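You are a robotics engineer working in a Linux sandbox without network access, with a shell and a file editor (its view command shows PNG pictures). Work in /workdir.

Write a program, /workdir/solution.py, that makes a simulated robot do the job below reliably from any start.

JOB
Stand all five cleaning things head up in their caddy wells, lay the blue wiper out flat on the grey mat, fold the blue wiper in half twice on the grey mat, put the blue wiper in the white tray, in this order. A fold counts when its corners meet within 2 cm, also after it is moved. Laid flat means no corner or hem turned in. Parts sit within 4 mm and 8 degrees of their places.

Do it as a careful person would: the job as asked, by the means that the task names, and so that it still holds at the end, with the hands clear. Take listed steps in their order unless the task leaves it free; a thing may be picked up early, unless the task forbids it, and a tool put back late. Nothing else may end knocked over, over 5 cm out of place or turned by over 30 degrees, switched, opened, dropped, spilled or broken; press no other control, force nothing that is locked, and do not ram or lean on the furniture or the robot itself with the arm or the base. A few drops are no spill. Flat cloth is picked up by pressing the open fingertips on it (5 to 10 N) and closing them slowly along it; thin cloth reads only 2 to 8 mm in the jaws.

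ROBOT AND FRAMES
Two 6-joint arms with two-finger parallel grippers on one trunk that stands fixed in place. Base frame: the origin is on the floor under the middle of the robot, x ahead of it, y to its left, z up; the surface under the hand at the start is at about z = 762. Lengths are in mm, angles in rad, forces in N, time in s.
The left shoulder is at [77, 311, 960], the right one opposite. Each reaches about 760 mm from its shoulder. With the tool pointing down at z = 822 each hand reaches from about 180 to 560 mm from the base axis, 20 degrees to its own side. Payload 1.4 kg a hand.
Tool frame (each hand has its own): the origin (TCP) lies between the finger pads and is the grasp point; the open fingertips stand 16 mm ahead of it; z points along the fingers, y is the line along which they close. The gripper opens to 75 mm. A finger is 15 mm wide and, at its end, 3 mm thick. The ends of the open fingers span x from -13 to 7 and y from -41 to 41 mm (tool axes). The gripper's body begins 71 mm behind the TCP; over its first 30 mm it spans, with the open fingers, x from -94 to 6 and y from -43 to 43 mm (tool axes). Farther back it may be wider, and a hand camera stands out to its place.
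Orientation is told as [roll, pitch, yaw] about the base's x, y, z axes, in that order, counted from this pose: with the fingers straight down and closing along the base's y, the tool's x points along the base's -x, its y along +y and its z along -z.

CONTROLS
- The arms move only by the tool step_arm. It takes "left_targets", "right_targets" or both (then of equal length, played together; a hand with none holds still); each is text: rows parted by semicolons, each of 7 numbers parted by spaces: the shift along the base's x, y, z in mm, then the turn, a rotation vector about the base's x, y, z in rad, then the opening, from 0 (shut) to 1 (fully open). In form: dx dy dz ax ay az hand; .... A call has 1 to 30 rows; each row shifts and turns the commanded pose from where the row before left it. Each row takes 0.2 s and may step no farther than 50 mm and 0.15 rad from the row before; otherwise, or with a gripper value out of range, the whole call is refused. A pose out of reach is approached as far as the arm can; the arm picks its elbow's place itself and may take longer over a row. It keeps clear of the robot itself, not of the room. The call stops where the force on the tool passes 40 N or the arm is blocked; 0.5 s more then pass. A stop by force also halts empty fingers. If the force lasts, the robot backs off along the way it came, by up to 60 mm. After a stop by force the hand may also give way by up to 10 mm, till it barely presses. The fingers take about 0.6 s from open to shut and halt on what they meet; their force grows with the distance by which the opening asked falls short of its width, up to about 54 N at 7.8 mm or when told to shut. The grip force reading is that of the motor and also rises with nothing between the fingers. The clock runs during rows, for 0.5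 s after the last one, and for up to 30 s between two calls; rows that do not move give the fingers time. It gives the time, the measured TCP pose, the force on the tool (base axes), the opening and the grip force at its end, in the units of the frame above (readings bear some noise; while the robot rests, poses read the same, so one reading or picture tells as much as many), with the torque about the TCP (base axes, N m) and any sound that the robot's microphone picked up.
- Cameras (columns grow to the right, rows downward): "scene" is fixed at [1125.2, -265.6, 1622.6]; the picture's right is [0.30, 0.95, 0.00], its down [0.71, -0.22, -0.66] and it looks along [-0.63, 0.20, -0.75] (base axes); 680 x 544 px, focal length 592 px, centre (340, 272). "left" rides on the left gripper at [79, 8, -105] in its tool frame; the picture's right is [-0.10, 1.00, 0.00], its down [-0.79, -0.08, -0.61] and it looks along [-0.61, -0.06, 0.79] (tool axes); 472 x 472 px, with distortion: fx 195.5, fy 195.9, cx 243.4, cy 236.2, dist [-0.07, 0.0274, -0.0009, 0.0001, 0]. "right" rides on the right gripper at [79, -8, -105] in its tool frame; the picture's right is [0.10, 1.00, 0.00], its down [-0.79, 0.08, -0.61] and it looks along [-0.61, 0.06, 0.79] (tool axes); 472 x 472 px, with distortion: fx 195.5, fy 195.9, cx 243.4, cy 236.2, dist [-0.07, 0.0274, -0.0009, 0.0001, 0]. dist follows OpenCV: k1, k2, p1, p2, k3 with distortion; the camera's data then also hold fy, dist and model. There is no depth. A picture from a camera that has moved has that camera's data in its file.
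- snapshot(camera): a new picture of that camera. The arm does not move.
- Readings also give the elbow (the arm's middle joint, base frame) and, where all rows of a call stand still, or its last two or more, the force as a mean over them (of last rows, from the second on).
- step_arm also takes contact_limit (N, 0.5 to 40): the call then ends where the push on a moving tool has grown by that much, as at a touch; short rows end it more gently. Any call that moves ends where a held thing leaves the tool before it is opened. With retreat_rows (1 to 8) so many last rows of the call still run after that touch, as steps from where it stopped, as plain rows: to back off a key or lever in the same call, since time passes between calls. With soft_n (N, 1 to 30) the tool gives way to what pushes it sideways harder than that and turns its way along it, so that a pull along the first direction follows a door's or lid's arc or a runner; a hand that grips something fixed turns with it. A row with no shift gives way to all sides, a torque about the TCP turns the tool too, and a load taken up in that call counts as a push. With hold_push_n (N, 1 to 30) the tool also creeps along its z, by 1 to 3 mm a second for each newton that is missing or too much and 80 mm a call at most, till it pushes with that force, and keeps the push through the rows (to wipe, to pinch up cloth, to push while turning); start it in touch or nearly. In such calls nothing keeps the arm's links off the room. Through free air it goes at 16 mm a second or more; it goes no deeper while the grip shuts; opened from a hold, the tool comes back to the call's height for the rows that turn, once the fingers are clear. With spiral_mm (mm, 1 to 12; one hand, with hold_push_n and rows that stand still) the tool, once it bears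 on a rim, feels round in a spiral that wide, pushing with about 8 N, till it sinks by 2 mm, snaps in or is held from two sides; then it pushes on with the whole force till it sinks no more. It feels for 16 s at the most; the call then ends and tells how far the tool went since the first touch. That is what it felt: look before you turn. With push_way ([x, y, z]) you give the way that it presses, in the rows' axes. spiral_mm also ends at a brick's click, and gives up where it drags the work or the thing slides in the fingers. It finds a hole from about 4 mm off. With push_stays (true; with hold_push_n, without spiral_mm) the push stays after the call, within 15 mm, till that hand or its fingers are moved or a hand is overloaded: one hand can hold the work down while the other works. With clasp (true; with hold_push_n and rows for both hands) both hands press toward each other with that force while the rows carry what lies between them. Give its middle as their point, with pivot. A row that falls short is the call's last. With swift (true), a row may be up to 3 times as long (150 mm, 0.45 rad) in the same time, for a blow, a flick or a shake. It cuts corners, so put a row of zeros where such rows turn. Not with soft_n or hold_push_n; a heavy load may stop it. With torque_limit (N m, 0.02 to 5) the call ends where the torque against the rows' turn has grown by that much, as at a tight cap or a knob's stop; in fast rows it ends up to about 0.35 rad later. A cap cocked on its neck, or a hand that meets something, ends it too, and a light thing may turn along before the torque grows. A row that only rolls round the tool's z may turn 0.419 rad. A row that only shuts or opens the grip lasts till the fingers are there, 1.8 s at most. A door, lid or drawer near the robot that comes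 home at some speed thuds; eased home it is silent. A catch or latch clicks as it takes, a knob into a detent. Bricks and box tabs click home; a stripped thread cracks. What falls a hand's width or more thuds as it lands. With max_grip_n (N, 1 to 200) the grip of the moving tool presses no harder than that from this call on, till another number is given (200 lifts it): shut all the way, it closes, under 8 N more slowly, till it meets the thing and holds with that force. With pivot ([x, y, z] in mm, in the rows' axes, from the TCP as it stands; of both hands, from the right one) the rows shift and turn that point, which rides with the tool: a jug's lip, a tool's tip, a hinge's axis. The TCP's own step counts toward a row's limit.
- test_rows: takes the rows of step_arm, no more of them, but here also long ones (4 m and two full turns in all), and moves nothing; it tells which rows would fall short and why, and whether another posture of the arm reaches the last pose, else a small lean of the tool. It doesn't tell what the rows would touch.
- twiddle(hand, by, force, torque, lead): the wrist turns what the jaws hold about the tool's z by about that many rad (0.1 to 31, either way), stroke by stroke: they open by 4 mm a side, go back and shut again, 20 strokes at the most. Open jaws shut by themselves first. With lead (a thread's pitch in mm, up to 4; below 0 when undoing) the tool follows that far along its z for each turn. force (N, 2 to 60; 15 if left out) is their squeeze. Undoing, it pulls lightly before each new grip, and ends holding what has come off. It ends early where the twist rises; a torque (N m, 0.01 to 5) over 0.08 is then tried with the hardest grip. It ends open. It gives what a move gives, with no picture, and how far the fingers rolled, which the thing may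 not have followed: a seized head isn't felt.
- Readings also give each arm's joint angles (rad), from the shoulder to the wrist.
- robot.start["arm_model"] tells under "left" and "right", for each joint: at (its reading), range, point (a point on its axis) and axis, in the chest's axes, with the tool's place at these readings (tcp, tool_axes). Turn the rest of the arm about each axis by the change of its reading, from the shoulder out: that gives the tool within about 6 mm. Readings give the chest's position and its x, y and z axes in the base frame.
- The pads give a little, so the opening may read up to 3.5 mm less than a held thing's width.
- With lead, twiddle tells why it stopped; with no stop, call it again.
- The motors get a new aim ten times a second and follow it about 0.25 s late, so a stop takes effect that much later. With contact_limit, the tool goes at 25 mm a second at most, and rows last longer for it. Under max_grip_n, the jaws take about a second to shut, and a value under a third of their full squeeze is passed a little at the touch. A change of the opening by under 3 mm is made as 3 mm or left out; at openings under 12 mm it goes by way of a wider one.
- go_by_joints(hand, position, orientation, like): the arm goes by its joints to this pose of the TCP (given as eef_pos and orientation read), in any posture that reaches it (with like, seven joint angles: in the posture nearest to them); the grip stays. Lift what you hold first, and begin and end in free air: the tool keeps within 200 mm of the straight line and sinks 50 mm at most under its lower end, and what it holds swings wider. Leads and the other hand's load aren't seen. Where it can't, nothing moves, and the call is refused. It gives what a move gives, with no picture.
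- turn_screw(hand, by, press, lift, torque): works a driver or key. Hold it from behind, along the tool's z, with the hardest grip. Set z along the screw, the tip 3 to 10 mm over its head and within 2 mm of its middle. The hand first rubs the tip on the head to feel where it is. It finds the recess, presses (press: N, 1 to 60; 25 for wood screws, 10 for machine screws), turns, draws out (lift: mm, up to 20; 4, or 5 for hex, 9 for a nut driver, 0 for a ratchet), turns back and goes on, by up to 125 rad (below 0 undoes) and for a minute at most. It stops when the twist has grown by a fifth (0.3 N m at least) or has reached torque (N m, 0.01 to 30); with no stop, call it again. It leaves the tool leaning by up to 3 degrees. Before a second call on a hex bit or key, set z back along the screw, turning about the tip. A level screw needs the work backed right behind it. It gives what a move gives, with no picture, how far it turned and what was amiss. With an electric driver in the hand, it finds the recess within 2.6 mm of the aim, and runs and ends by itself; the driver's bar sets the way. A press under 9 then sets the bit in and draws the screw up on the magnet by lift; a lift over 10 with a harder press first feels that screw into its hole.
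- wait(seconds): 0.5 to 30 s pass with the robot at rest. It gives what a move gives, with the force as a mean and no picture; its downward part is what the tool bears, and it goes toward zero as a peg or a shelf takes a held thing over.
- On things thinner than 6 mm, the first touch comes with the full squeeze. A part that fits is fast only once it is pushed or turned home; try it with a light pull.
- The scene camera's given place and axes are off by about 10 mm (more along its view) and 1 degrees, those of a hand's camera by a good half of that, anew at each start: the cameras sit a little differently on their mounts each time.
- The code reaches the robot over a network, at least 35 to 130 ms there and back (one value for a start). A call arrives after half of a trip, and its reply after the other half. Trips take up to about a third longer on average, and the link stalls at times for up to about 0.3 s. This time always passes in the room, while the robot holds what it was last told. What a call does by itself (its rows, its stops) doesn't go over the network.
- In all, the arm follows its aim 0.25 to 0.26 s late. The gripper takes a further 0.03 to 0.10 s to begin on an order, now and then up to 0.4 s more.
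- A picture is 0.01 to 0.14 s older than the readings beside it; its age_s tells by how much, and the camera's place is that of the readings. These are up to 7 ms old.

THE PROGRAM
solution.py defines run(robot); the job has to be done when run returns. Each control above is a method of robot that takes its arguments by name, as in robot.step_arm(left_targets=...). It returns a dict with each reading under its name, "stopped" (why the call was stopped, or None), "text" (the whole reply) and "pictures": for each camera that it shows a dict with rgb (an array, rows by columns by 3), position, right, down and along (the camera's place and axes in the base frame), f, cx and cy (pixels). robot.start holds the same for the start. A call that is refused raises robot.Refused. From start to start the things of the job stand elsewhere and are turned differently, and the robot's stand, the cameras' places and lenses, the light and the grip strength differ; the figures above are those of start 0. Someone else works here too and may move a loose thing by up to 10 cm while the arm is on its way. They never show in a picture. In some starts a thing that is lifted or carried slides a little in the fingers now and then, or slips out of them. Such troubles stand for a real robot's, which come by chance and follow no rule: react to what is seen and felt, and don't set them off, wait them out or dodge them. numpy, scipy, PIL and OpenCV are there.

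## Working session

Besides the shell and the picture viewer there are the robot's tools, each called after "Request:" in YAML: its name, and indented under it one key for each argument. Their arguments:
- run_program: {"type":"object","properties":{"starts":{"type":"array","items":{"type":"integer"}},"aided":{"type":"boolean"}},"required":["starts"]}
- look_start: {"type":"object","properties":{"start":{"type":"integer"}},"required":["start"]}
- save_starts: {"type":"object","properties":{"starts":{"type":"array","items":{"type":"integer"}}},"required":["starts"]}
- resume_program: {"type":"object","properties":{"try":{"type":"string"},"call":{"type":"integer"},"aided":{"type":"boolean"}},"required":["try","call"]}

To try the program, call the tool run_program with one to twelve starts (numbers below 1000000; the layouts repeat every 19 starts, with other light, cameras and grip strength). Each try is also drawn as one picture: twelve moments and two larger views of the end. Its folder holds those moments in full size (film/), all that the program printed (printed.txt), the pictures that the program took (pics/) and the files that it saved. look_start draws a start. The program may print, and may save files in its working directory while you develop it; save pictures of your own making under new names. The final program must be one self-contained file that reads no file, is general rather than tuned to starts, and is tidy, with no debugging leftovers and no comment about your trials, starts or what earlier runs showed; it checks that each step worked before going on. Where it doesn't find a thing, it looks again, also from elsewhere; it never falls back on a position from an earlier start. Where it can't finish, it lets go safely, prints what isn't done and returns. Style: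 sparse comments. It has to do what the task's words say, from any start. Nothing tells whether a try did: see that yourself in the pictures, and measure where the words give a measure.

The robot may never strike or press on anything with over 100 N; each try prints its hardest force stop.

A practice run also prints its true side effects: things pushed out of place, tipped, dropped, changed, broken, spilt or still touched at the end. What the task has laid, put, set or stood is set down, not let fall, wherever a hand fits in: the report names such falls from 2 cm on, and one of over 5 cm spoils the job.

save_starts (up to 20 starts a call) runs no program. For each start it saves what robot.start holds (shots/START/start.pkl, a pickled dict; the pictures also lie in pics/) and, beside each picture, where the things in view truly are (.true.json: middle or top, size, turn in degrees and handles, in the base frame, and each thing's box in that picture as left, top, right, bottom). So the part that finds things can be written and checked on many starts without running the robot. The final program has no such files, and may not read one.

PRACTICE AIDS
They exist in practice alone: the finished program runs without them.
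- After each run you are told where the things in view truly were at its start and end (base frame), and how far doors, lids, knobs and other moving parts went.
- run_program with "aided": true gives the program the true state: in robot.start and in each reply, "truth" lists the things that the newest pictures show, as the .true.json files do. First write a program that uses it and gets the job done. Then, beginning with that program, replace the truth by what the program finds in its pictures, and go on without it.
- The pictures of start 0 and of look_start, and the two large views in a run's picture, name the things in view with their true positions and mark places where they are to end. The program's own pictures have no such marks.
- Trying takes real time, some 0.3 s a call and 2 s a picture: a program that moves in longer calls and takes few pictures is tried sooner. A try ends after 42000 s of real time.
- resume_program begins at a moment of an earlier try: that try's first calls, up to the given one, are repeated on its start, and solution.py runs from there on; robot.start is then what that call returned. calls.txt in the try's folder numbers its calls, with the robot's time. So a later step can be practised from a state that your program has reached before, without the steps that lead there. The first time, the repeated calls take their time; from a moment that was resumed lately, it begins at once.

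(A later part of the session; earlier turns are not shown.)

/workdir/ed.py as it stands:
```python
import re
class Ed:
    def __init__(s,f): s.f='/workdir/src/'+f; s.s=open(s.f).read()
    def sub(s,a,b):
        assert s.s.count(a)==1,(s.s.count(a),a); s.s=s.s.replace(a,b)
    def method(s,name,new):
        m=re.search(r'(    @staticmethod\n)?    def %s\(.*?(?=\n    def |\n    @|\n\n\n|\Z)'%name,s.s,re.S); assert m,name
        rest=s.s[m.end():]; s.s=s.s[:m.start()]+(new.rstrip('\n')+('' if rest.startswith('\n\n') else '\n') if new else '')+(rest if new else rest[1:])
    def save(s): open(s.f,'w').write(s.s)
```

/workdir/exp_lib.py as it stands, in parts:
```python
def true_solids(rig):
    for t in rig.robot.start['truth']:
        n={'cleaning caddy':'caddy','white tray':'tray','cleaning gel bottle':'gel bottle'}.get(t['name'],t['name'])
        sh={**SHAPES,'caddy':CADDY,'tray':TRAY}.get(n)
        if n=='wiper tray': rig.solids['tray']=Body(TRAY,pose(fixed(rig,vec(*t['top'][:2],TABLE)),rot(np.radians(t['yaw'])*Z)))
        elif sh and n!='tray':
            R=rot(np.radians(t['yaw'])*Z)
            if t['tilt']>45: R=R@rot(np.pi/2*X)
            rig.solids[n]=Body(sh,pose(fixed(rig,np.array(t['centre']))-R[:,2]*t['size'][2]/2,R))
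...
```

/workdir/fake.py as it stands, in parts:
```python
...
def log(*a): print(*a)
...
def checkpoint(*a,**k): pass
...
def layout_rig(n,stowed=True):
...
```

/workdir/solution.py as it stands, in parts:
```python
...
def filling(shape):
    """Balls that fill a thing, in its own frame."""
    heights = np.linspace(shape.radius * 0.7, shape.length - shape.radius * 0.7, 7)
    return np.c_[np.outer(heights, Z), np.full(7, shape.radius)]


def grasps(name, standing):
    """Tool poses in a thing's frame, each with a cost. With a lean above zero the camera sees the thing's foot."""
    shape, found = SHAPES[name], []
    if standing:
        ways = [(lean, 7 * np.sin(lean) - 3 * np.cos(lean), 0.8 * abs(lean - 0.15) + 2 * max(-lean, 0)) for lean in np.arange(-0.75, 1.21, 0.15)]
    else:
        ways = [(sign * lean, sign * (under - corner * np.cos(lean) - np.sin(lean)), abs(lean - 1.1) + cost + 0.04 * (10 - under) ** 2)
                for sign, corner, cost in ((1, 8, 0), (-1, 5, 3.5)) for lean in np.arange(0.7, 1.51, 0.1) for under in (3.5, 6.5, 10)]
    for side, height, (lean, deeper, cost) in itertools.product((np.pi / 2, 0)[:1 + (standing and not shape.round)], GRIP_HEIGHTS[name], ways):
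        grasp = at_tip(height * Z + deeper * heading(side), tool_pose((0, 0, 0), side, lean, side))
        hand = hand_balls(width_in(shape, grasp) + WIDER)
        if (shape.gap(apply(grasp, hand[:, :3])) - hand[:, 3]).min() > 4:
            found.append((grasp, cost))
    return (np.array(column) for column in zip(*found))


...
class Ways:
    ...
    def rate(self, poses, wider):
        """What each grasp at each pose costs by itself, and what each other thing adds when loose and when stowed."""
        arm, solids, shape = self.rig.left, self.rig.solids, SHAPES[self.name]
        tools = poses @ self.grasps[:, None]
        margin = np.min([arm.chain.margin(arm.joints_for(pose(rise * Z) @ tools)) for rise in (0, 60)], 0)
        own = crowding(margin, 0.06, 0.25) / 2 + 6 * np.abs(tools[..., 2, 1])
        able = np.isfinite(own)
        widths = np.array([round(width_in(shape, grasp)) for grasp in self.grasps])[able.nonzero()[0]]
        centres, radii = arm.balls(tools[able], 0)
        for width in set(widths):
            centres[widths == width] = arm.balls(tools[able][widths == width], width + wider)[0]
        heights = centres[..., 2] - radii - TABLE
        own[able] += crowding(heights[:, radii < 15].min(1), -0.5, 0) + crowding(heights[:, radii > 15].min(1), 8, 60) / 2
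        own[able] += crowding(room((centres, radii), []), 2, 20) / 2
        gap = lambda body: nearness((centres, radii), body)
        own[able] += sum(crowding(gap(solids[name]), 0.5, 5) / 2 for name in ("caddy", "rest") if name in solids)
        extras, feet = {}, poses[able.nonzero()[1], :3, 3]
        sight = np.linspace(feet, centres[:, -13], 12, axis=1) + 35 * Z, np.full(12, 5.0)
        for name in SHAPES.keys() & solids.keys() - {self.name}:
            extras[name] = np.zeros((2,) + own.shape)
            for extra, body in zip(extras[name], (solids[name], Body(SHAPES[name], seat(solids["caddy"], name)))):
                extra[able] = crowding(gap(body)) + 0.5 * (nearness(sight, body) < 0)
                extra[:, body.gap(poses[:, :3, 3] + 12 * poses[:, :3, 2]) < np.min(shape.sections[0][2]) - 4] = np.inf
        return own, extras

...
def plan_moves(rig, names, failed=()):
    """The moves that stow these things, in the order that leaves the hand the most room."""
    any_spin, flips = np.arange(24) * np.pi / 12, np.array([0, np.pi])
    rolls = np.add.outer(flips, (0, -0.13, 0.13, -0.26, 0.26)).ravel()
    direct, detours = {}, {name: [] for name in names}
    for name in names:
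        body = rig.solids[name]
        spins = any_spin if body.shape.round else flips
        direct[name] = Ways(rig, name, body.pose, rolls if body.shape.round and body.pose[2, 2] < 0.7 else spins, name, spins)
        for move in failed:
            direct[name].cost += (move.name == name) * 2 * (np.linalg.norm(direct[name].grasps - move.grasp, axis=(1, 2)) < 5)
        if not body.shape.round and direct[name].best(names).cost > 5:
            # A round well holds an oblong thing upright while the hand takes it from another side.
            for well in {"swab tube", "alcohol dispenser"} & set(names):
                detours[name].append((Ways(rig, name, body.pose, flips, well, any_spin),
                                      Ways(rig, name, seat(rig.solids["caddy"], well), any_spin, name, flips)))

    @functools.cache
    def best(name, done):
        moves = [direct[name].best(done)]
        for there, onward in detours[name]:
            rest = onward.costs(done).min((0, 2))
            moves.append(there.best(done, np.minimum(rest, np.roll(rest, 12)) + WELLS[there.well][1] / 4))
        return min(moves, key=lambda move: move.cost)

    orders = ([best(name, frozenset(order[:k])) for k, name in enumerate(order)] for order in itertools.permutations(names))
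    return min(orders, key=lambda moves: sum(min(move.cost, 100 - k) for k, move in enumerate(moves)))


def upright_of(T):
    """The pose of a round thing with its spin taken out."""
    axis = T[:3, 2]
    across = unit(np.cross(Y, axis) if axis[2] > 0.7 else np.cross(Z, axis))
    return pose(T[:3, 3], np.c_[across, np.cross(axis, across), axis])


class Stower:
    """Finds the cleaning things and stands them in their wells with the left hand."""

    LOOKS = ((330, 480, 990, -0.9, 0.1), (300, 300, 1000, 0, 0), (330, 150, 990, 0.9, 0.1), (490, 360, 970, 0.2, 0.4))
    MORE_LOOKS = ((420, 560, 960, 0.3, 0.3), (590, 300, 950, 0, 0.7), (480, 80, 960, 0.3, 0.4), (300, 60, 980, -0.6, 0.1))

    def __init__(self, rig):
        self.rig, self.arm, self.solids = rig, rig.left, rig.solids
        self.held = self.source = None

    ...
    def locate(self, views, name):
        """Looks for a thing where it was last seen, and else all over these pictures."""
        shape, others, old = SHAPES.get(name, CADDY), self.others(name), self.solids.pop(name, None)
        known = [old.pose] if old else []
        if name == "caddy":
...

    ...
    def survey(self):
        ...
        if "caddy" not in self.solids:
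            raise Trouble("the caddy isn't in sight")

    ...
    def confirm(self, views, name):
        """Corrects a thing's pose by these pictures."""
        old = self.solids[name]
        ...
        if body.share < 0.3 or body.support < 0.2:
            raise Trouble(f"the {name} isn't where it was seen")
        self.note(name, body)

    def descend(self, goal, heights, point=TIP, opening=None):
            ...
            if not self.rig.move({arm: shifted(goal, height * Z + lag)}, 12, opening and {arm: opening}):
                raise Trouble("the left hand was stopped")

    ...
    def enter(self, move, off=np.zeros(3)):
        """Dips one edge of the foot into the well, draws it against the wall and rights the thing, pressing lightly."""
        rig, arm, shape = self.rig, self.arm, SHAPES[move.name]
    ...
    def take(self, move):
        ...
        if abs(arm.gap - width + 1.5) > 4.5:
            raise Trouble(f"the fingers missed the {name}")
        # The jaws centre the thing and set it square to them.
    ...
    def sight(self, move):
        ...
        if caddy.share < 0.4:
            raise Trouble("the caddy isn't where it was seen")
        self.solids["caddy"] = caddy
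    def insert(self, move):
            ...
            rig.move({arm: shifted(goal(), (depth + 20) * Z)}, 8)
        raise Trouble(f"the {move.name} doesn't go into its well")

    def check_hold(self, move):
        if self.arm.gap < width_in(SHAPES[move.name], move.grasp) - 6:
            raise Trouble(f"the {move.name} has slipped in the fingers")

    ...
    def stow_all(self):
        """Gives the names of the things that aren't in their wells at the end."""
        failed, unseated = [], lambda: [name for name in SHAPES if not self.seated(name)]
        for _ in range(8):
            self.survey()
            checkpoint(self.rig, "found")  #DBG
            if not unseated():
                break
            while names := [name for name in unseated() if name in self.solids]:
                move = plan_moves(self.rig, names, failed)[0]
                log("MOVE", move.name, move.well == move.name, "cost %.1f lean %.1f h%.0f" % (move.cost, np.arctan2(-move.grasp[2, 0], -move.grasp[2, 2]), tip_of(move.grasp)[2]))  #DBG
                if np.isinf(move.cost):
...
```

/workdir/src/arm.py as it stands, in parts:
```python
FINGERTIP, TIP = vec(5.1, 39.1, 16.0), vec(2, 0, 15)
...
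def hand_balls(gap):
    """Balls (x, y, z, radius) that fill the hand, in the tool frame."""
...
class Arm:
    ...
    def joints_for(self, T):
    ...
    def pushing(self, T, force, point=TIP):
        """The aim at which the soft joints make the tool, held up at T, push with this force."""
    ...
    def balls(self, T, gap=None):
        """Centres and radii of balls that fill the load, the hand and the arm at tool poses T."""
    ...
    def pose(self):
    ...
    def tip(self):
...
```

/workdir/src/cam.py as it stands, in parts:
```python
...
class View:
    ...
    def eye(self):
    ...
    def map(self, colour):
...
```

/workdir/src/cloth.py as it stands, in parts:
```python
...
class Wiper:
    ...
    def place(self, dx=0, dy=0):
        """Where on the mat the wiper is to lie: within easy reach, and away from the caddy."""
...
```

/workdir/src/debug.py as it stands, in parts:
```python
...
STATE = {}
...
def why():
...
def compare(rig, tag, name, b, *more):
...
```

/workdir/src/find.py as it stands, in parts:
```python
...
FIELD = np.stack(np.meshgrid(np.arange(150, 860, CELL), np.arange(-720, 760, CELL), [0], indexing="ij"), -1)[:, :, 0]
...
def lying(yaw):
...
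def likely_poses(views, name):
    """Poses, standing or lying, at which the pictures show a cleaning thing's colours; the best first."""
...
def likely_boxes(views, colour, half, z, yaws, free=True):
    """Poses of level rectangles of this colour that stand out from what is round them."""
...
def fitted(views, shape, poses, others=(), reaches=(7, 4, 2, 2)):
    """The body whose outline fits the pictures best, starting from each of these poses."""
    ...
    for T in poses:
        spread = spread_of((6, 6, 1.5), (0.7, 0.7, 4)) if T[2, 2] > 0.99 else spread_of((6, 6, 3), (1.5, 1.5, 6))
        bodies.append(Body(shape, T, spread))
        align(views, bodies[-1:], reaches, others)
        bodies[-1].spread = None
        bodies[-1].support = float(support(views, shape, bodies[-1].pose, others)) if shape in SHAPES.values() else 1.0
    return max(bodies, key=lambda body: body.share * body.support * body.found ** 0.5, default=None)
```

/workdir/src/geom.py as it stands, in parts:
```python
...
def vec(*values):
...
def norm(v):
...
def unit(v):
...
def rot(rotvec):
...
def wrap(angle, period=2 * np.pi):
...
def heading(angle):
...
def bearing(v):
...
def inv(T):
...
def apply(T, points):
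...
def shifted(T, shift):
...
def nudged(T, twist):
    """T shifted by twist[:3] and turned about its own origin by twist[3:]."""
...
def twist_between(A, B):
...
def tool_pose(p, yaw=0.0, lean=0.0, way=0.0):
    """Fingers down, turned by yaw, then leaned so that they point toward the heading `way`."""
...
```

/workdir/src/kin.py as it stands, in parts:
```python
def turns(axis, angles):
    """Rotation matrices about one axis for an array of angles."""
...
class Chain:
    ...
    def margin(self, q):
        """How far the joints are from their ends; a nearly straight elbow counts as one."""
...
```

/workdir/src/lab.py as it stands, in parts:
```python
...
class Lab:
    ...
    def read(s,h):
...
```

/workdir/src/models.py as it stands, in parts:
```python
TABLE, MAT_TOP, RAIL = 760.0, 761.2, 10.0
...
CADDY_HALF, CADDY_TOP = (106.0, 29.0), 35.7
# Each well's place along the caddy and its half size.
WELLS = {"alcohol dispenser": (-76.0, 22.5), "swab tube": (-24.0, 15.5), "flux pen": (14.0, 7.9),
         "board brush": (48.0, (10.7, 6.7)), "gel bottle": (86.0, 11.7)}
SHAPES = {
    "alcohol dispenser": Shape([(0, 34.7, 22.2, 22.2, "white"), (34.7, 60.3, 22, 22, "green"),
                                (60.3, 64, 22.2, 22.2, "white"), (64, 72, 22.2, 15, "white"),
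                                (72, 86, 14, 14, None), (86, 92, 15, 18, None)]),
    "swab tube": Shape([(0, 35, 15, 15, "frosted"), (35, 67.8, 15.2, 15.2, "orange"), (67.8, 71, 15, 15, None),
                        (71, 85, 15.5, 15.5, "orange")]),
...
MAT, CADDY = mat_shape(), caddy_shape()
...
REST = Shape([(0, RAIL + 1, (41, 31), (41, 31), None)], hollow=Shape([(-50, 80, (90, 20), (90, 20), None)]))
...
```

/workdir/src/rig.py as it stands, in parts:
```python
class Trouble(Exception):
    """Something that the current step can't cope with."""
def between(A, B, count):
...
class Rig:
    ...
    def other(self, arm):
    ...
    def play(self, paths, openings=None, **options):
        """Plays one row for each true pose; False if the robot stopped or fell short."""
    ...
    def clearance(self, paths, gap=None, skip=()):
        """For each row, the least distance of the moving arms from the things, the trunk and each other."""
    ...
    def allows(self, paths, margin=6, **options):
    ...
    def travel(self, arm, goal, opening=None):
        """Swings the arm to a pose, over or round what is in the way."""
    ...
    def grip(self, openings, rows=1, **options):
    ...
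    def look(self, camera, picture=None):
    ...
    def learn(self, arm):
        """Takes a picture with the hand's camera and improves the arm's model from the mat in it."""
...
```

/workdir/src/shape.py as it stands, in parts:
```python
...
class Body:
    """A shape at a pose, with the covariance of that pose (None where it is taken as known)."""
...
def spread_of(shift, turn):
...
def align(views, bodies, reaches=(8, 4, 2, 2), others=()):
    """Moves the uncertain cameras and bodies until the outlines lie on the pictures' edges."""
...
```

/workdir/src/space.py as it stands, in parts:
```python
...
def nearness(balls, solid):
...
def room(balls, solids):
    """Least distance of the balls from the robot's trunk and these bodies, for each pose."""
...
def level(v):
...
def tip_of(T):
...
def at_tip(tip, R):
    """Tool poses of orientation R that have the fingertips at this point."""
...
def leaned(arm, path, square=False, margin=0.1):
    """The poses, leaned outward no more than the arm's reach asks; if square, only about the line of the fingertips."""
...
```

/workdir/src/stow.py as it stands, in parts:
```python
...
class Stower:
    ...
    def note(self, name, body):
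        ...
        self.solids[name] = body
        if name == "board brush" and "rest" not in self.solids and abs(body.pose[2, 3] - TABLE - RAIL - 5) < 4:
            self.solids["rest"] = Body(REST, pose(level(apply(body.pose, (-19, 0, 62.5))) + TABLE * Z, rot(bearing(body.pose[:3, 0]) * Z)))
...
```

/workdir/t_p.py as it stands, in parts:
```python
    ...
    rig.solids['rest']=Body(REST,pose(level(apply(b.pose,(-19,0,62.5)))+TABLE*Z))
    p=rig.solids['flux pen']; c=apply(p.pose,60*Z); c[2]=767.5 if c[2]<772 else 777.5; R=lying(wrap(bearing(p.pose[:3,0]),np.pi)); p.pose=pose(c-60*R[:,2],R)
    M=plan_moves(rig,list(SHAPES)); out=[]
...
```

```bash
cd /workdir; cp src/plan.py old/plan1.py; cp src/stow.py old/stow1.py
cat > src/plan.py <<'E'
GRIP_HEIGHTS = {"alcohol dispenser": (37, 44, 52), "swab tube": (44, 58), "flux pen": (56, 66, 76),
                "board brush": (56, 66, 76, 86), "gel bottle": (37, 46)}
SQUEEZE = {"alcohol dispenser": 30, "swab tube": 20, "flux pen": 35, "board brush": 40, "gel bottle": 20}
DEPTH, WIDER = 30.0, 13.0
ANY_SPIN, FLIPS = np.arange(24) * np.pi / 12, np.array([0, np.pi])
# The place is given in the caddy's frame; a move without a well ends on the mat.
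Move = namedtuple("Move", "cost name grasp spin well place")


def spun(T, spins):
    return T @ np.array([pose(R=R) for R in turns(Z, np.atleast_1d(spins))]).reshape(np.shape(spins) + (4, 4))


def seat(caddy, well):
    return caddy.pose @ pose((WELLS[well][0], 0, CADDY_TOP - DEPTH))


def width_in(shape, grasp):
    half = shape.sections[0][2]
    return 2 * (half if shape.round else np.abs(grasp[:2, 1]) @ half)


def filling(shape):
    """Balls that fill a thing, in its own frame."""
    heights = np.linspace(shape.radius * 0.7, shape.length - shape.radius * 0.7, 7)
    return np.c_[np.outer(heights, Z), np.full(7, shape.radius)]


def places(rig, name, well, standing=False):
    """Poses for a thing in its own well, leaning in another, or on a free part of the mat; each with its half turn next."""
    shape = SHAPES[name]
    if well == name:
        poses = spun(seat(rig.solids["caddy"], well), ANY_SPIN[:12 if shape.round else 1])
    elif well:
        poses = spun(seat(rig.solids["caddy"], well), ANY_SPIN) @ pose((0, 4.5, 1.5), rot(0.28 * X))
    else:
        spots = [rig.mat.pose[:3, 3] + (x, y, 0) for x in (0, 70) for y in (60, 130)]
        poses = [pose(spot, rot(yaw / 2 * Z)) if standing else
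                 pose(spot + np.min(shape.sections[0][2]) * Z, lying(yaw)) @ pose(-shape.length / 2 * Z)
                 for spot in spots for yaw in ANY_SPIN[::2]]
        gaps = [min(body.gap(apply(T, filling(shape)[:, :3])).min() for other, body in rig.solids.items() if other != name) for T in poses]
        poses = np.array(poses)[np.array(gaps) >= min(60, max(gaps) - 20)]
    return np.concatenate([spun(T, FLIPS) for T in poses])


def grasps(name, standing):
    """Tool poses in a thing's frame, each with a cost. With a lean above zero the camera sees the thing's foot."""
    shape, found = SHAPES[name], []
    if standing:
        ways = [(lean, 7 * np.sin(lean) - 3 * np.cos(lean), 0.8 * abs(lean - 0.15) + 2 * max(-lean, 0)) for lean in np.arange(-0.75, 1.21, 0.15)]
    else:
        ways = [(sign * lean, sign * (under - corner * np.cos(lean) - np.sin(lean)), abs(lean - 1.1) + cost + 0.04 * (10 - under) ** 2)
                for sign, corner, cost in ((1, 8, 0), (-1, 5, 3.5)) for lean in np.arange(0.7, 1.51, 0.1) for under in (3.5, 6.5, 10)]
    for side, height, (lean, deeper, cost) in itertools.product((np.pi / 2, 0)[:1 + (standing and not shape.round)], GRIP_HEIGHTS[name], ways):
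        grasp = at_tip(height * Z + deeper * heading(side), tool_pose((0, 0, 0), side, lean, side))
        hand = hand_balls(width_in(shape, grasp) + WIDER)
        if (shape.gap(apply(grasp, hand[:, :3])) - hand[:, 3]).min() > 4:
            found.append((grasp, cost + 0.005 * height))
    return (np.array(column) for column in zip(*found))


def crowding(gap, least=2.0, ample=14.0):
    return np.where(gap < least, np.inf, (1.5 * np.maximum(ample - gap, 0) / (ample - least)) ** 2)


class Ways:
    """The costs of moving a thing: by grasp, by the pose in which it is taken and by the pose in which it is set down."""

    def __init__(self, rig, name, sources, well, targets, failed=(), grasp=None):
        self.rig, self.name, self.well, self.sources, self.targets = rig, name, well, sources, targets
        self.grasps, self.cost = grasps(name, sources[0, 2, 2] > 0.7) if grasp is None else (grasp[None], np.zeros(1))
        for move in failed:
            self.cost += (move.name == name) * 2 * (np.linalg.norm(self.grasps - move.grasp, axis=(1, 2)) < 5)
        self.ends = [self.rate(sources, WIDER) if grasp is None else (np.zeros((1, 1)), {}), self.rate(targets, 8)]

    def rate(self, poses, wider):
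        """What each grasp at each pose costs by itself, and what each other thing adds when loose and when stowed."""
        arm, solids, shape = self.rig.left, self.rig.solids, SHAPES[self.name]
        tools = poses @ self.grasps[:, None]
        joints = np.array([arm.joints_for(pose(rise * Z) @ tools) for rise in (0, 60)])
        own = crowding(arm.chain.margin(joints).min(0), 0.06, 0.25) / 2 + 6 * np.abs(tools[..., 2, 1])
        own += crowding(joints[..., 2].min(0), 0.4, 1.0)
        able = np.isfinite(own)
        widths = np.array([round(width_in(shape, grasp)) for grasp in self.grasps])[able.nonzero()[0]]
        centres, radii = arm.balls(tools[able], 0)
        for width in set(widths):
            centres[widths == width] = arm.balls(tools[able][widths == width], width + wider)[0]
        centres, radii = centres[:, len(arm.load):], radii[len(arm.load):]
        heights = centres[..., 2] - radii - TABLE
        own[able] += crowding(heights[:, radii < 15].min(1), -0.5, 0) + crowding(heights[:, radii > 15].min(1), 8, 60) / 2
        own[able] += crowding(np.min([room((centres + rise * Z, radii), []) for rise in (0, 35, 70)], 0), 6, 30)
        gap = lambda body: nearness((centres, radii), body)
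        own[able] += sum(crowding(gap(solids[name]), 0.5, 5) / 2 for name in ("caddy", "rest") if name in solids)
        extras, feet = {}, poses[able.nonzero()[1], :3, 3]
        sight = np.linspace(feet, centres[:, -13], 12, axis=1) + 35 * Z, np.full(12, 5.0)
        for name in SHAPES.keys() & solids.keys() - {self.name}:
            extras[name] = np.zeros((2,) + own.shape)
            for extra, body in zip(extras[name], (solids[name], Body(SHAPES[name], seat(solids["caddy"], name)))):
                extra[able] = crowding(gap(body)) + (nearness(sight, body) < 0)
                extra[:, body.gap(poses[:, :3, 3] + 12 * poses[:, :3, 2]) < np.min(shape.sections[0][2]) - 4] = np.inf
        return own, extras

    def costs(self, done):
        taking, setting = (own + sum(extra[int(name in done)] for name, extra in extras.items()) for own, extras in self.ends)
        return self.cost[:, None], taking, setting

    def onward(self, done):
        """The least cost from each source pose or its half turn."""
        grasping, taking, setting = self.costs(done)
        return (grasping + taking + setting.min(1, keepdims=True)).min(0).reshape(-1, 2).min(1).repeat(2)

    def best(self, done=(), more=0):
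        grasping, taking, setting = self.costs(done)
        costs = grasping + taking.min(1, keepdims=True) + setting + more
        grasp, target = np.unravel_index(costs.argmin(), costs.shape)
        spin = inv(self.sources[0]) @ self.sources[taking[grasp].argmin()]
        return Move(costs.min(), self.name, self.grasps[grasp], spin, self.well, inv(self.rig.solids["caddy"].pose) @ self.targets[target])


def plan_moves(rig, names, failed=()):
    """The moves that stow these things, in the order that leaves the hand the most room."""
    rolls = np.add.outer(FLIPS, (0, -0.13, 0.13)).ravel()
    direct, detours = {}, {name: [] for name in names}
    for name in names:
        body = rig.solids[name]
        lies = body.pose[2, 2] < 0.7
        sources = spun(body.pose, FLIPS if not body.shape.round else rolls if lies else ANY_SPIN)
        direct[name] = Ways(rig, name, sources, name, places(rig, name, name), failed)
        if max(direct[name].best(done).cost for done in ((), names)) > 4:
            # On the mat or in a round well the hand can take a thing anew from a better side.
            for well in [None] * int(lies) + ["swab tube"] * (not body.shape.round and "swab tube" in names):
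                stops = places(rig, name, well)
                detours[name].append((Ways(rig, name, sources, well, stops, failed), Ways(rig, name, stops, name, direct[name].targets, failed)))

    @functools.cache
    def best(name, done):
        moves = [there.best(done, onward.onward(done) + 1) for there, onward in detours[name]]
        return min([direct[name].best(done), *moves], key=lambda move: move.cost)

    def total(moves):
        return sum(min(move.cost, 100 - k) - k * sum(other.name == move.name for other in failed) for k, move in enumerate(moves))

    return min(([best(name, frozenset(order[:k])) for k, name in enumerate(order)] for order in itertools.permutations(names)), key=total)
E
cat t_p.py; cat fake.py | head -40; sed -n '/^class Body/,$p' src/shape.py
```

```text
exec(open('fake.py').read())
import time
for n in map(int,sys.argv[1:]):
    rig=layout_rig(n,False); t0=time.time(); b=rig.solids['board brush']
    rig.solids['rest']=Body(REST,pose(level(apply(b.pose,(-19,0,62.5)))+TABLE*Z))
    p=rig.solids['flux pen']; c=apply(p.pose,60*Z); c[2]=767.5 if c[2]<772 else 777.5; R=lying(wrap(bearing(p.pose[:3,0]),np.pi)); p.pose=pose(c-60*R[:,2],R)
    M=plan_moves(rig,list(SHAPES)); out=[]
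    for m in M:
        if m.name.split()[1] not in ('pen','brush') and m.cost<1.5: out.append(m.name.split()[1][:3]); continue
        G=m.grasp; P=spun(rig.solids[m.name].pose,m.source_spin)@G; Q=spun(seat(rig.solids['caddy'],m.well),m.spin)@G
        out.append('%s%s c%.1f b%.1f h%.0f y%.1f>%.1f'%(m.name.split()[1][:3],'' if m.well==m.name else '>'+m.well[:4],m.cost,np.arctan2(-G[2,0],-G[2,2]),tip_of(G)[2],wrap(yaw_of(P)),wrap(yaw_of(Q)))+(' r%.2f'%P[2,1] if abs(P[2,1])>.05 else ''))
    print(n,' | '.join(out),'%.0fs'%(time.time()-t0))
exec(open('dev.py').read())
class Fake:
    """kinematic stand-in"""
    class Refused(Exception): pass
    def __init__(s,start):
        s.start=start; s.n=0; s.truth=None; s.t=0; s.state={k:v for k,v in start.items() if k.startswith(('left','right'))}
        s.T={a:pose(start[a+'_eef_pos'],Rotation.from_euler('xyz',start[a+'_orientation']).as_matrix()@TOOL_DOWN) for a in SIDES}; s.gap={a:75 for a in SIDES}; s.taut=None
    def reply(s):
        s.n+=1; r=dict(s.state,stopped=None,t=s.t)
        T=dict(s.T)
        if max(s.gap.values())<3 and s.taut:
            d=T['left'][:3,3]-T['right'][:3,3]; e=max(0,norm(d)-s.taut)*unit(d)/2; T={'left':shifted(T['left'],-e),'right':shifted(T['right'],e)}
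        for a in SIDES:
            r[a+'_eef_pos']=T[a][:3,3]; r[a+'_orientation']=Rotation.from_matrix(T[a][:3,:3]@TOOL_DOWN).as_euler('xyz'); r[a+'_finger_gap']=s.gap[a]
        return r
    def step_arm(s,**k):
        for a in SIDES:
            if a+'_targets' in k:
                rows=[np.array(r.split(),float) for r in k[a+'_targets'].split(';')]
                for r in rows:
                    assert norm(r[:3])<=50 and norm(r[3:6])<=0.15 and 0<=r[6]<=1
                    s.T[a]=nudged(s.T[a],r[:6]); s.gap[a]=max(2,75*r[6])
        s.t+=0.2*len(rows)+0.5; return s.reply()
    def wait(s,seconds): return s.reply()
    def snapshot(s,camera):
        p=s.start['pictures'][camera]; return dict(pictures={camera:{**p,'rgb':np.zeros((8,8,3),np.uint8)}})
def log(*a): print(*a)
def record(*a): pass
def checkpoint(*a,**k): pass
def judge(*a): pass
def report(*a): pass
def fake_rig(cp):
    D=pickle.load(open(cp,'rb')); f=Fake(D['start']); rig=Rig(f); rig.mat,rig.scene_pose,rig.gains=Body(MAT,D['mat']),D['scene'],D['gains']
    rig.solids={n:Body({**SHAPES,'caddy':CADDY,'tray':TRAY}[n],T) for n,T in D['solids'].items()}
    for s,a in rig.arms.items(): a.__dict__.update(D['arms'][s]); f.T[s]=a.command
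    rig.note(f.reply()); return rig,D
def logged_sheet(run,n):
    return Sheet(view_of(next(e for e in load_run(run)['log'] if e['n']==n)))
Sheet.refine=lambda *a:None
Rig.learn=lambda *a:None
class Body:
    """A shape at a pose, with the covariance of that pose (None where it is taken as known)."""

    def __init__(self, shape, T=None, spread=None):
        self.shape, self.pose, self.spread = shape, T, spread
        self.found = self.share = self.support = 0.0

    def gap(self, points):
        return self.shape.gap(apply(inv(self.pose), points))


def spread_of(shift, turn):
    return np.diag(np.r_[np.broadcast_to(shift, 3), np.radians(np.broadcast_to(turn, 3))] ** 2)


def hidden(points, eye, solids):
    out = np.zeros(len(points), bool)
    if len(points) and solids:
        runs = np.r_[np.arange(2, 30, 3.0), np.arange(30, 220, 6.0)]
        along = points[:, None] + unit(eye - points)[:, None] * runs[:, None]
        for solid in solids:
            out |= solid.gap(along).min(1) < -0.3
    return out


def find_edges(view, pixels, normals, colours, reach, beside):
    """Searches along each normal for the place where its colour ends."""
    offsets = np.arange(-reach - 3, reach + 3.01, 0.5)
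    profile = view.sample(pixels[:, None] + normals[:, None] * offsets[:, None])
    width = len(offsets) - 12
    part = lambda shift: profile[:, 6 + shift:6 + shift + width]
    inner, outer = (part(-3) + part(-4)) / 2, (part(3) + part(4)) / 2
    slope = np.linalg.norm(part(1) - part(-1), axis=2)
    score = np.zeros(slope.shape)
    for colour in set(colours):
        rows = colours == colour
        other = likeness(outer[rows], beside) if beside else 1 - likeness(outer[rows], colour)
        if colour == "slate":
            other = np.maximum(other, np.clip((inner[rows].sum(2) / (outer[rows].sum(2) + 1) - 1.1) * 4, 0, 1))
        score[rows] = likeness(inner[rows], colour) * other
    score *= slope / (slope + 0.06 * inner.max(2) + 3) * np.exp(-0.4 * (offsets[6:-6] / reach) ** 2)
    score[:, 1:-1] *= (slope[:, 1:-1] >= slope[:, :-2]) & (slope[:, 1:-1] >= slope[:, 2:])
    best = score[:, 1:-1].argmax(1) + 1
    rows = np.arange(len(pixels))
    before, peak, after = (slope[rows, best + k] for k in (-1, 0, 1))
    found = offsets[6:-6][best] + 0.25 * (before - after) / np.minimum(before - 2 * peak + after, -1e-3)
    found = pixels + normals * found[:, None]
    return found, (score[rows, best] > 0.15) & view.shows(found)


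def match_outline(view, body, reach, solids):
    point, tangent, out, weight, colour = body.shape.outline(apply(inv(body.pose), view.eye))
    world = apply(body.pose, point)
    pixels = view.project(world)
    keep = view.shows(pixels)
    keep[keep] = ~hidden(world[keep], view.eye, solids)
    if not keep.any():
        return None
    point, world, pixels, weight = point[keep], world[keep], pixels[keep], weight[keep]
    tangent = view.project(world + 0.1 * tangent[keep] @ body.pose[:3, :3].T) - pixels
    normal = unit(np.c_[tangent[:, 1], -tangent[:, 0]])
    outward = view.project(world + 0.1 * out[keep] @ body.pose[:3, :3].T) - pixels
    normal *= np.where((outward * normal).sum(1) < 0, -1, 1)[:, None]
    weight = weight * np.minimum(np.linalg.norm(tangent, axis=1) * 10 * body.shape.step / 3, 1.5)
    found, good = find_edges(view, pixels, normal, colour[keep], reach, body.shape.beside)
    return point[good], found[good], normal[good], weight[good], weight.sum()


def align(views, bodies, reaches=(8, 4, 2, 2), others=()):
    """Moves the uncertain cameras and bodies until the outlines lie on the pictures' edges."""
    free = [item for item in (*views, *bodies) if item.spread is not None]
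    slot = {id(item): slice(6 * k, 6 * k + 6) for k, item in enumerate(free)}
    start = [item.pose for item in free]
    prior = np.zeros((6 * len(free),) * 2)
    for item in free:
        prior[slot[id(item)], slot[id(item)]] = np.linalg.inv(item.spread)
    x = np.zeros(len(prior))
    solids = [body for body in (*bodies, *others) if body.shape.length > 3]
    for reach in reaches:
        matches = [(view, body, match_outline(view, body, reach, solids)) for view in views for body in bodies]
        matches = [match for match in matches if match[2] is not None]
        for scale in (reach / 2, reach / 4, reach / 5):
            info, pull = np.zeros_like(prior), np.zeros_like(x)
            tally = {id(body): [0.0, 1e-6] for body in bodies}
            for view, body, (point, found, normal, weight, total) in matches:
                world = apply(body.pose, point)
                pixels = view.project(world)
                miss = ((pixels - found) * normal).sum(1)
                slope = np.stack([((view.project(world + 0.1 * a) - pixels) * normal).sum(1) * 10 for a in (X, Y, Z)], 1)
                J = np.zeros((len(point), len(x)))
                for item, sign in ((view, -1), (body, 1)):
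                    if id(item) in slot:
                        J[:, slot[id(item)]] = sign * np.c_[slope, np.cross(world - item.pose[:3, 3], slope)]
                w = weight / (1 + (miss / max(scale, 0.5)) ** 2) ** 2 / (0.7 + 0.3 * reach) ** 2 * 2
                info += J.T @ (J * w[:, None])
                pull += J.T @ (w * miss)
                tally[id(body)][0] += weight[np.abs(miss) < 1.2].sum()
                tally[id(body)][1] += total
            if free:
                x -= np.linalg.solve(info + prior, pull + prior @ x)
            for item, first in zip(free, start):
                item.pose = nudged(first, x[slot[id(item)]])
    for body in bodies:
        body.found, body.share = tally[id(body)][0], tally[id(body)][0] / tally[id(body)][1]
    for item in free:
        item.info = info[slot[id(item)], slot[id(item)]]
```

```bash
cd /workdir && cat > src/stow.py <<'E'
def upright_of(T):
    """The pose of a round thing with its spin taken out."""
    axis = T[:3, 2]
    across = unit(np.cross(Y, axis) if axis[2] > 0.7 else np.cross(Z, axis))
    return pose(T[:3, 3], np.c_[across, np.cross(axis, across), axis])


class Stower:
    """Finds the cleaning things and stands them in their wells with the left hand."""

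    LOOKS = ((330, 480, 990, -0.9, 0.1), (300, 300, 1000, 0, 0), (330, 150, 990, 0.9, 0.1), (490, 360, 970, 0.2, 0.4))
    MORE_LOOKS = ((420, 560, 960, 0.3, 0.3), (590, 300, 950, 0, 0.7), (480, 80, 960, 0.3, 0.4), (300, 60, 980, -0.6, 0.1))

    def __init__(self, rig):
        self.rig, self.arm, self.solids = rig, rig.left, rig.solids
        self.held = None

    def others(self, name):
        return [body for other, body in self.solids.items() if other not in (name, "rest", "tray")]

    def locate_caddy(self, views, *more):
        """Finds the caddy, or corrects its pose and that of the things in it."""
        old, others = self.solids.get("caddy"), self.others("caddy") + list(more)
        body = old and refitted(views, old, others, 0.6)
        if not old or body.share < 0.6:
            left = FIELD[..., 1] > self.rig.mat.pose[1, 3] - 100
            boxes = likely_boxes(views, "slate", CADDY_HALF, TABLE + CADDY_TOP, np.arange(36) * np.pi / 36, left)
            boxes = [T for box in boxes for T in spun(box, FLIPS) if not old or T[:3, 0] @ old.pose[:3, 0] > 0]
            body = fitted(views, CADDY, boxes + [body.pose] if old else boxes, others, (10, 7, 4, 2, 2))
        compare(self.rig, "caddy", "caddy", body, body and old and (body.pose - old.pose)[:3, 3])  #DBG
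        if not body or body.share < 0.4 or body.found < 30:
            return False
        for name in filter(self.seated, SHAPES):
            self.solids[name].pose = body.pose @ inv(old.pose) @ self.solids[name].pose
        self.solids["caddy"] = body
        return True

    def locate(self, views, name):
        """Looks for a thing where it was last seen, and else all over these pictures."""
        shape, others, old = SHAPES[name], self.others(name), self.solids.pop(name, None)
        known = refitted(views, old or Body(shape, seat(self.solids["caddy"], name)), others, 0.4)
        bodies = [known] * int(known.share > 0.22 and known.support > 0.22)
        if known.share < 0.5 or known.support < 0.5:
            body = fitted(views, shape, likely_poses(views, name), others)
            bodies += [body] * bool(body and body.share > 0.38 and body.support > 0.35 and body.found > 35)
        compare(self.rig, "locate", name, max(bodies, key=merit) if bodies else known, "" if bodies else "LOST")  #DBG
        if bodies:
            self.note(name, max(bodies, key=merit))
        return bool(bodies)

    def note(self, name, body):
        if body.shape.round:
            body.pose = upright_of(body.pose)
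        self.solids[name] = body
        if name == "board brush" and abs(body.pose[2, 2]) < 0.1 and abs(body.pose[2, 3] - TABLE - RAIL - 5) < 4:
            rest = pose(level(apply(body.pose, 62.5 * Z)) + TABLE * Z, rot(bearing(np.cross(Z, body.pose[:3, 2])) * Z))
            self.solids.setdefault("rest", Body(REST, rest @ pose(-19 * X)))

    def survey(self):
        rig, arm, views = self.rig, self.arm, []
        STATE["tag"] = "find"  #DBG
        for looks in (self.LOOKS, self.MORE_LOOKS):
            for x, y, z, yaw, lean in looks:
                rig.travel(arm, leaned(arm, tool_pose((x, y, z), yaw, lean, yaw))[0], 1.0)
                views.append(rig.learn(arm) if len(arm.sightings) < 12 else rig.look(arm.side))
            views.append(rig.look("scene"))
            if self.locate_caddy(views) and all([self.locate(views, name) for name in SHAPES]):
                return
        if "caddy" not in self.solids:
            raise Trouble("the caddy isn't in sight")

    def seated(self, name):
        if name not in self.solids:
            return False
        off = inv(seat(self.solids["caddy"], name)) @ self.solids[name].pose
        return norm(off[:2, 3] + 45 * off[:2, 2]) < 5 and abs(off[2, 3]) < 5 and off[2, 2] > 0.98

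    def confirm(self, views, name):
        """Corrects a thing's pose by these pictures."""
        body = refitted(views, self.solids[name], self.others(name), 0.5)
        compare(self.rig, "confirm", name, body)  #DBG
        if body.share < 0.3 or body.support < 0.2:
            raise Trouble(f"the {name} isn't where it was seen")
        self.note(name, body)

    def descend(self, goal, heights, point=TIP):
        """Comes down in steps, each aimed beyond its goal by what the arm trailed in the one before; gives the last lag."""
        arm = self.arm
        lag = lambda: np.clip(apply(arm.aim, point) - apply(arm.pose, point), -12, 12)
        for height in heights:
            if not self.rig.move({arm: shifted(goal, height * Z + lag())}, 5):
                raise Trouble("the left hand was stopped")
        return lag()

    def take(self, move):
        rig, arm, name, shape = self.rig, self.arm, move.name, SHAPES[move.name]
        goal = lambda: self.solids[name].pose @ move.spin @ move.grasp
        width, top = width_in(shape, move.grasp), apply(self.solids[name].pose, shape.length * Z)[2]
        centres, radii = arm.balls(goal())
        near = max(top + 18 - tip_of(goal())[2], 40)
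        STATE["tag"] = "hover"  #DBG
        high = TABLE + 140 - (centres[:-12, 2] - radii[:-12]).min()
        rig.travel(arm, leaned(arm, shifted(goal(), max(high, near + 20) * Z))[0], min(1.0, (width + WIDER) / 75))
        views = [rig.look(arm.side)]
        self.confirm(views, name)
        rig.move({arm: leaned(arm, shifted(goal(), near * Z), margin=0.03)}, 20)
        views.append(rig.look(arm.side))
        self.confirm(views, name)
        if not rig.allows({arm: [goal(), shifted(goal(), 20 * Z)]}, -2, skip=[name, "rest", "caddy"]):
            raise Trouble(f"there is no room to take the {name}")
        self.descend(goal(), (near - 12, 14, 5, 0))
        log("at", arm.tip - tip_of(goal()), arm.force)  #DBG
        rig.grip({arm: 0.0}, 3, max_grip_n=SQUEEZE[name])
        log("gap", arm.gap - width, arm.squeeze)  #DBG
        if abs(arm.gap - width + 1.5) > 4.5:
            raise Trouble(f"the fingers missed the {name}")
        # The jaws centre the thing and set it square to them.
        off = twist_between(np.eye(4), inv(arm.pose) @ goal()) * vec(1, 0, 1, 0, 1, 0)
        self.hold(self.solids.pop(name).shape, nudged(np.eye(4), off) @ inv(move.grasp))
        rig.move({arm: shifted(arm.pose, 45 * Z)}, 12)

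    def hold(self, shape, held):
        balls = filling(shape)
        self.held, self.arm.load = held, np.c_[apply(held, balls[:, :3]), balls[:, 3]]

    def check_hold(self, move):
        if self.arm.gap < width_in(SHAPES[move.name], move.grasp) - 6:
            raise Trouble(f"the {move.name} has slipped in the fingers")

    def sight(self, move):
        """Measures in one picture how the thing sits in the hand and where its well is."""
        arm, shape = self.arm, SHAPES[move.name]
        view, tries = self.rig.look(arm.side), []
        for shift, turn, reaches in ((1.2, 1.5, (5, 3, 2, 2)), (5, 12, (24, 16, 10, 6, 3, 2))):
            T, lever = arm.pose @ self.held, np.kron(np.eye(2), arm.pose[:3, :3])
            lever[:3, 3:] = np.cross(arm.pose[:3, :3].T, T[:3, 3] - arm.tip).T
            tries.append(Body(shape, T, lever @ spread_of((shift, 0.7, shift), (0.7, turn, 0.7)) @ lever.T))
            align([view], tries[-1:], reaches, self.others(move.name))
        thing = tries[int(tries[1].found > 1.25 * tries[0].found + 3)]
        compare(self.rig, "sight%d" % tries.index(thing), move.name, thing, apply(inv(arm.pose), thing.pose[:3, 3]) - self.held[:3, 3])  #DBG
        self.hold(shape, inv(arm.pose) @ thing.pose)
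        if move.well and not self.locate_caddy([view], thing):
            raise Trouble("the caddy isn't where it was seen")

    def goal(self, move):
        return self.solids["caddy"].pose @ move.place @ inv(self.held)

    def bring(self, move):
        """Brings the thing over its place; gives the move, planned anew if the thing or the caddy has shifted too far."""
        rig, arm = self.rig, self.arm
        for _ in range(4):
            before = self.goal(move)
            STATE["tag"] = "sight"  #DBG
            rig.travel(arm, leaned(arm, shifted(before, (DEPTH + 25) * Z), margin=0.04)[0])
            self.check_hold(move)
            self.sight(move)
            if not rig.allows({arm: [self.goal(move), shifted(self.goal(move), (DEPTH + 15) * Z)]}, -2, skip=["caddy"]):
                move = self.replan(move, move.well)
            elif norm(twist_between(before, self.goal(move)) * vec(1, 1, 1, 100, 100, 100)) < 5:
                return move
        raise Trouble(f"the hand can't bring the {move.name} to its place")

    def replan(self, move, well):
        shape = SHAPES[move.name]
        targets = places(self.rig, move.name, well, standing=shape.length < 100)
        new = Ways(self.rig, move.name, np.eye(4)[None], well, targets, grasp=inv(self.held)).best()
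        if np.isinf(new.cost):
            raise Trouble(f"the hand can't bring the {move.name} to its place")
        return new

    def enter(self, move, attempt):
        """Dips one edge of the foot into the well, draws it against the wall and rights the thing, pressing lightly."""
        rig, arm, shape, foot = self.rig, self.arm, SHAPES[move.name], self.held[:3, 3]
        mouth = shifted(self.goal(move) @ self.held, DEPTH * Z + 1.3 * np.sqrt(attempt) * heading(2.4 * attempt))
        radius = norm(shape.sections[0][2])
        angle = 0.8 / np.sqrt(radius)

        def tilted(way, part, ahead, up, force=np.zeros(3)):
            return arm.pushing(nudged(mouth, np.r_[ahead * way + up * Z, part * angle * np.cross(Z, way)]) @ inv(self.held), force, foot)

        def ease(way):
            path = np.array([tilted(way, 1, -3, 15), tilted(way, 1, 0, -1, 1.5 * way - 2 * Z)])
            space = min(arm.chain.margin(arm.joints_for(path)).min() * 80, rig.clearance({arm: path}, skip=["caddy"]).min(), 6)
            return space - abs(abs(way @ path[0, :3, 1]) - attempt % 3 / 2) + 2 * min(arm.joints_for(path[0])[2], 1)

        way = max((heading(bearing(mouth[:3, 0]) + k * np.pi / 4) for k in range(1, 9, 1 if shape.round else 2)), key=ease)
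        while angle > 0.1 and ease(way) < 2:
            angle *= 0.8
        lag = self.descend(tilted(way, 1, -3, radius * angle), (14, 8, 5, 3), foot)
        log("rim", apply(arm.pose, foot) - apply(tilted(way, 1, -3, radius * angle + 3), foot), "way", way, "%.1f ease %.1f angle %.2f" % (way @ arm.pose[:3, 1], ease(way), angle))  #DBG
        stops = [tilted(way, 1, -3, 0, -Z), tilted(way, 1, 0, -1, 1.5 * way - 2 * Z), tilted(way, 0.3, 0, -2, way - 3 * Z), tilted(way, 0, 0, -3, -2.5 * Z)]
        rig.move({arm: [shifted(T, lag) for T in stops]}, 6)
        log("in", apply(arm.pose, foot) - mouth[:3, 3], arm.force)  #DBG
        return apply(arm.pose, foot)[2] < mouth[2, 3] - 6

    def set_down(self, move):
        rig, arm = self.rig, self.arm
        for attempt in range(9):
            move = self.bring(move)
            goal, foot = self.goal(move), self.held[:3, 3]
            short = lambda: apply(arm.pose, foot)[2] - apply(goal, foot)[2]
            if move.well != move.name:
                self.descend(goal, (DEPTH + 14, DEPTH + 8, DEPTH + 4, 12, -2), foot)
            elif self.enter(move, attempt):
                goal = shifted(goal, level(apply(arm.pose, foot) - apply(goal, foot)) / 2)
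                rig.move({arm: [goal, arm.pushing(shifted(goal, -3 * Z), -2 * Z, foot)]}, 6)
                if short() > 3:
                    log("WIGGLE", short())  #DBG
                    rocked = [nudged(goal, np.r_[-3 * Z + 4 * heading(k * np.pi / 2) * (k < 6), 0, 0, 0]) for k in range(7)]
                    rig.move({arm: [arm.pushing(T, -4 * Z, foot) for T in rocked]}, 6)
            log("home", apply(arm.pose, foot) - apply(self.goal(move), foot), arm.force)  #DBG
            self.check_hold(move)
            if short() < 12:
                return self.release(move, self.goal(move) @ self.held)
            rig.move({arm: [arm.pose, shifted(arm.pose, (DEPTH + 25 - short()) * Z)]}, 8)
        raise Trouble(f"the {move.name} doesn't go into its well")

    def release(self, move, place):
        rig, arm, shape = self.rig, self.arm, SHAPES[move.name]
        rig.move({arm: arm.pose}, 6)
        rig.grip({arm: min(1.0, (max(arm.gap, width_in(shape, move.grasp)) + 8) / 75)}, max_grip_n=200)
        self.note(move.name, Body(shape, place))
        self.held, arm.load = None, np.zeros((0, 4))
        rise = max(apply(place, shape.length * Z)[2] + 20 - arm.tip[2], 40)
        rig.play({arm: leaned(arm, between(arm.aim, shifted(arm.aim, rise * Z), 6), margin=0.03)})

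    def let_go(self, move):
        """Sets the thing down on the mat, if the hand still has it, and draws the hand clear."""
        arm = self.arm
        if self.held is not None and arm.gap > 3:
            try:
                self.rig.move({arm: leaned(arm, shifted(arm.pose, 35 * Z), margin=0.03)}, 12)
                return self.set_down(self.replan(move, None))
            except Trouble:
                log("LAST RESORT", why())  #DBG
                low = np.min(apply(arm.pose, arm.load[:, :3])[:, 2] - arm.load[:, 3]) - MAT_TOP
                goal = leaned(arm, shifted(arm.pose, level(self.rig.mat.pose[:3, 3] + 130 * Y - arm.tip) - low * Z))[0]
                self.rig.travel(arm, shifted(goal, 40 * Z))
                self.descend(goal, (15, -2))
        if self.held is not None:
            self.release(move, arm.pose @ self.held)
        elif arm.opening < 0.1:
            self.release(move, self.solids[move.name].pose)

    def stow_all(self):
        """Gives the names of the things that aren't in their wells at the end."""
        failed, unseated = [], lambda: [name for name in SHAPES if not self.seated(name)]
        idle = 0
        while len(failed) < 10 and idle < 2:
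            self.survey()
            checkpoint(self.rig, "found")  #DBG
            if not unseated():
                break
            idle += 1
            while names := [name for name in unseated() if name in self.solids]:
                move = plan_moves(self.rig, names, failed)[0]
                log("MOVE", move.name, move.well == move.name, "cost %.1f lean %.1f h%.0f" % (move.cost, np.arctan2(-move.grasp[2, 0], -move.grasp[2, 2]), tip_of(move.grasp)[2]), move.well)  #DBG
                if np.isinf(move.cost):
                    break
                idle = 0
                try:
                    self.take(move)
                    self.set_down(move)
                except Trouble as trouble:
                    log("TROUBLE", trouble, why()); STATE["tag"] = "trouble"; self.rig.look("left"); self.rig.look("scene")  #DBG
                    failed.append(move)
                    self.let_go(move)
                    break
                checkpoint(self.rig, "stowed")  #DBG
                if move.well != move.name:
                    break
        return unseated()
E
python3 - <<'E'
from ed import Ed
e=Ed('find.py')
e.sub('''        spread = spread_of((6, 6, 1.5), (0.7, 0.7, 4)) if T[2, 2] > 0.99 else spread_of((6, 6, 3), (1.5, 1.5, 6))
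        bodies.append(Body(shape, T, spread))
''','''        tilt = 0.7 if T[2, 2] > 0.99 else 8 if T[2, 2] > 0.1 else 1.5
        bodies.append(Body(shape, T, spread_of(vec(1, 1, 0.3 if tilt < 1 else 0.5) * reaches[0], (tilt, tilt, 5))))
''')
e.sub('''    return max(bodies, key=lambda body: body.share * body.support * body.found ** 0.5, default=None)
''','''    return max(bodies, key=merit, default=None)


def merit(body):
    return body.share * body.support * body.found ** 0.5


def refitted(views, old, others, enough):
    """A body fitted near its old pose or, where too little of its outline is found there, farther off."""
    near = fitted(views, old.shape, [old.pose], others)
    if near.share > enough:
        return near
    far = fitted(views, old.shape, [old.pose], others, (20, 14, 9, 6, 4, 2, 2))
    return far if merit(far) > 1.3 * merit(near) else near
''')
e.save()
e=Ed('stow.py')
e.sub('''        failed, unseated = [], lambda: [name for name in SHAPES if not self.seated(name)]
        idle = 0
        while len(failed) < 10 and idle < 2:
            self.survey()
            checkpoint(self.rig, "found")  #DBG
            if not unseated():
                break
''','''        failed, idle, unseated = [], 0, lambda: [name for name in SHAPES if not self.seated(name)]
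        for left in range(12, -1, -1):
            self.survey()
            checkpoint(self.rig, "found")  #DBG
            if not unseated() or not left or idle == 2:
                break
''')
e.save()
E
cat > t_p.py <<'E'
exec(open('fake.py').read())
import time
for n in map(int,sys.argv[1:]):
    rig=layout_rig(n,False); t0=time.time(); b=rig.solids['board brush']
    rig.solids['rest']=Body(REST,pose(level(apply(b.pose,(-19,0,62.5)))+TABLE*Z))
    p=rig.solids['flux pen']; c=apply(p.pose,60*Z); c[2]=767.5 if c[2]<772 else 777.5; R=lying(wrap(bearing(p.pose[:3,0]),np.pi)); p.pose=pose(c-60*R[:,2],R)
    M=plan_moves(rig,list(SHAPES)); out=[]
    for m in M:
        if m.name.split()[1] not in ('pen','brush') and m.cost<1.8: out.append(m.name.split()[1][:3]); continue
        G=m.grasp; P=rig.solids[m.name].pose@m.spin@G; Q=rig.solids['caddy'].pose@m.place@G
        out.append('%s%s c%.1f b%.1f h%.0f q%.2f'%(m.name.split()[1][:3],'' if m.well==m.name else '>'+str(m.well)[:4],m.cost,np.arctan2(-G[2,0],-G[2,2]),tip_of(G)[2],rig.left.joints_for(Q)[2])+(' r%.2f'%P[2,1] if abs(P[2,1])>.05 else ''))
    print(n,' | '.join(out),'%.0fs'%(time.time()-t0))
E
(python3 t_p.py 0 1 2 3 4 5 6 7 8 9 > /tmp/a.txt 2>&1 &  python3 t_p.py 10 11 12 13 14 15 16 17 18 > /tmp/b.txt 2>&1; wait); cat /tmp/a.txt /tmp/b.txt
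```

```text
0 pen>None c3.4 b1.5 h56 q1.34 | tub | dis | bot | bru c4.6 b1.0 h66 q2.00 10s
1 dis | tub | pen>None c6.8 b1.5 h56 q0.91 r-0.13 | bot | bru c2.8 b1.1 h56 q2.37 7s
2 dis | tub | pen c1.6 b1.1 h56 q1.86 | bru c2.3 b1.1 h56 q2.44 | bot 3s
3 bot | bru c1.7 b1.1 h56 q2.16 | pen c1.1 b1.1 h76 q1.54 | tub | dis 3s
4 bru c1.5 b1.0 h56 q2.06 | bot | pen c6.6 b-0.8 h56 q1.27 r-0.13 | tub | dis 2s
5 dis | tub | bot | pen c1.1 b1.1 h76 q1.41 | bru c2.8 b1.1 h56 q2.00 2s
6 tub | dis | bot | bru c1.7 b1.1 h56 q2.02 | pen cinf b0.7 h56 q-0.76 3s
7 dis | tub | bot | pen c2.1 b1.1 h56 q2.17 | bru c2.8 b1.1 h56 q1.41 7s
8 bot | bru c2.7 b1.1 h56 q1.75 | pen>None c4.1 b1.5 h56 q1.41 | tub | dis 3s
9 bot | bru c2.1 b1.1 h56 q1.66 | pen c1.1 b1.1 h56 q1.37 | tub | dis 6s
10 dis | tub | pen c1.3 b1.1 h56 q1.12 | bot | bru c2.8 b1.1 h56 q1.76 1s
11 bot | bru c1.7 b1.1 h56 q2.17 | pen>None c5.8 b1.5 h56 q1.59 | tub | dis 5s
12 bot | bru>swab c3.9 b1.3 h56 q1.44 | pen>None c7.2 b1.5 h66 q1.70 r-0.13 | dis | tub 8s
13 tub | dis | bot | pen c2.0 b1.1 h76 q1.05 | bru c2.8 b1.1 h56 q1.50 3s
14 bru>swab c2.7 b1.3 h56 q1.95 | dis | tub | pen c3.5 b1.1 h56 q2.32 | bot 8s
15 dis | tub | pen c1.1 b1.1 h76 q1.21 | bot | bru c2.8 b1.1 h56 q1.95 4s
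16 bot | bru c2.7 b1.2 h66 q0.86 | pen c1.2 b1.1 h56 q1.48 | tub | dis 2s
17 bru>swab c2.4 b1.3 h56 q1.68 | dis | pen c1.3 b1.1 h76 q1.93 | tub | bot 5s
18 bot | bru>swab c4.4 b1.3 h56 q1.07 | pen c4.4 b0.9 h76 q1.64 | tub | dis 5s
```

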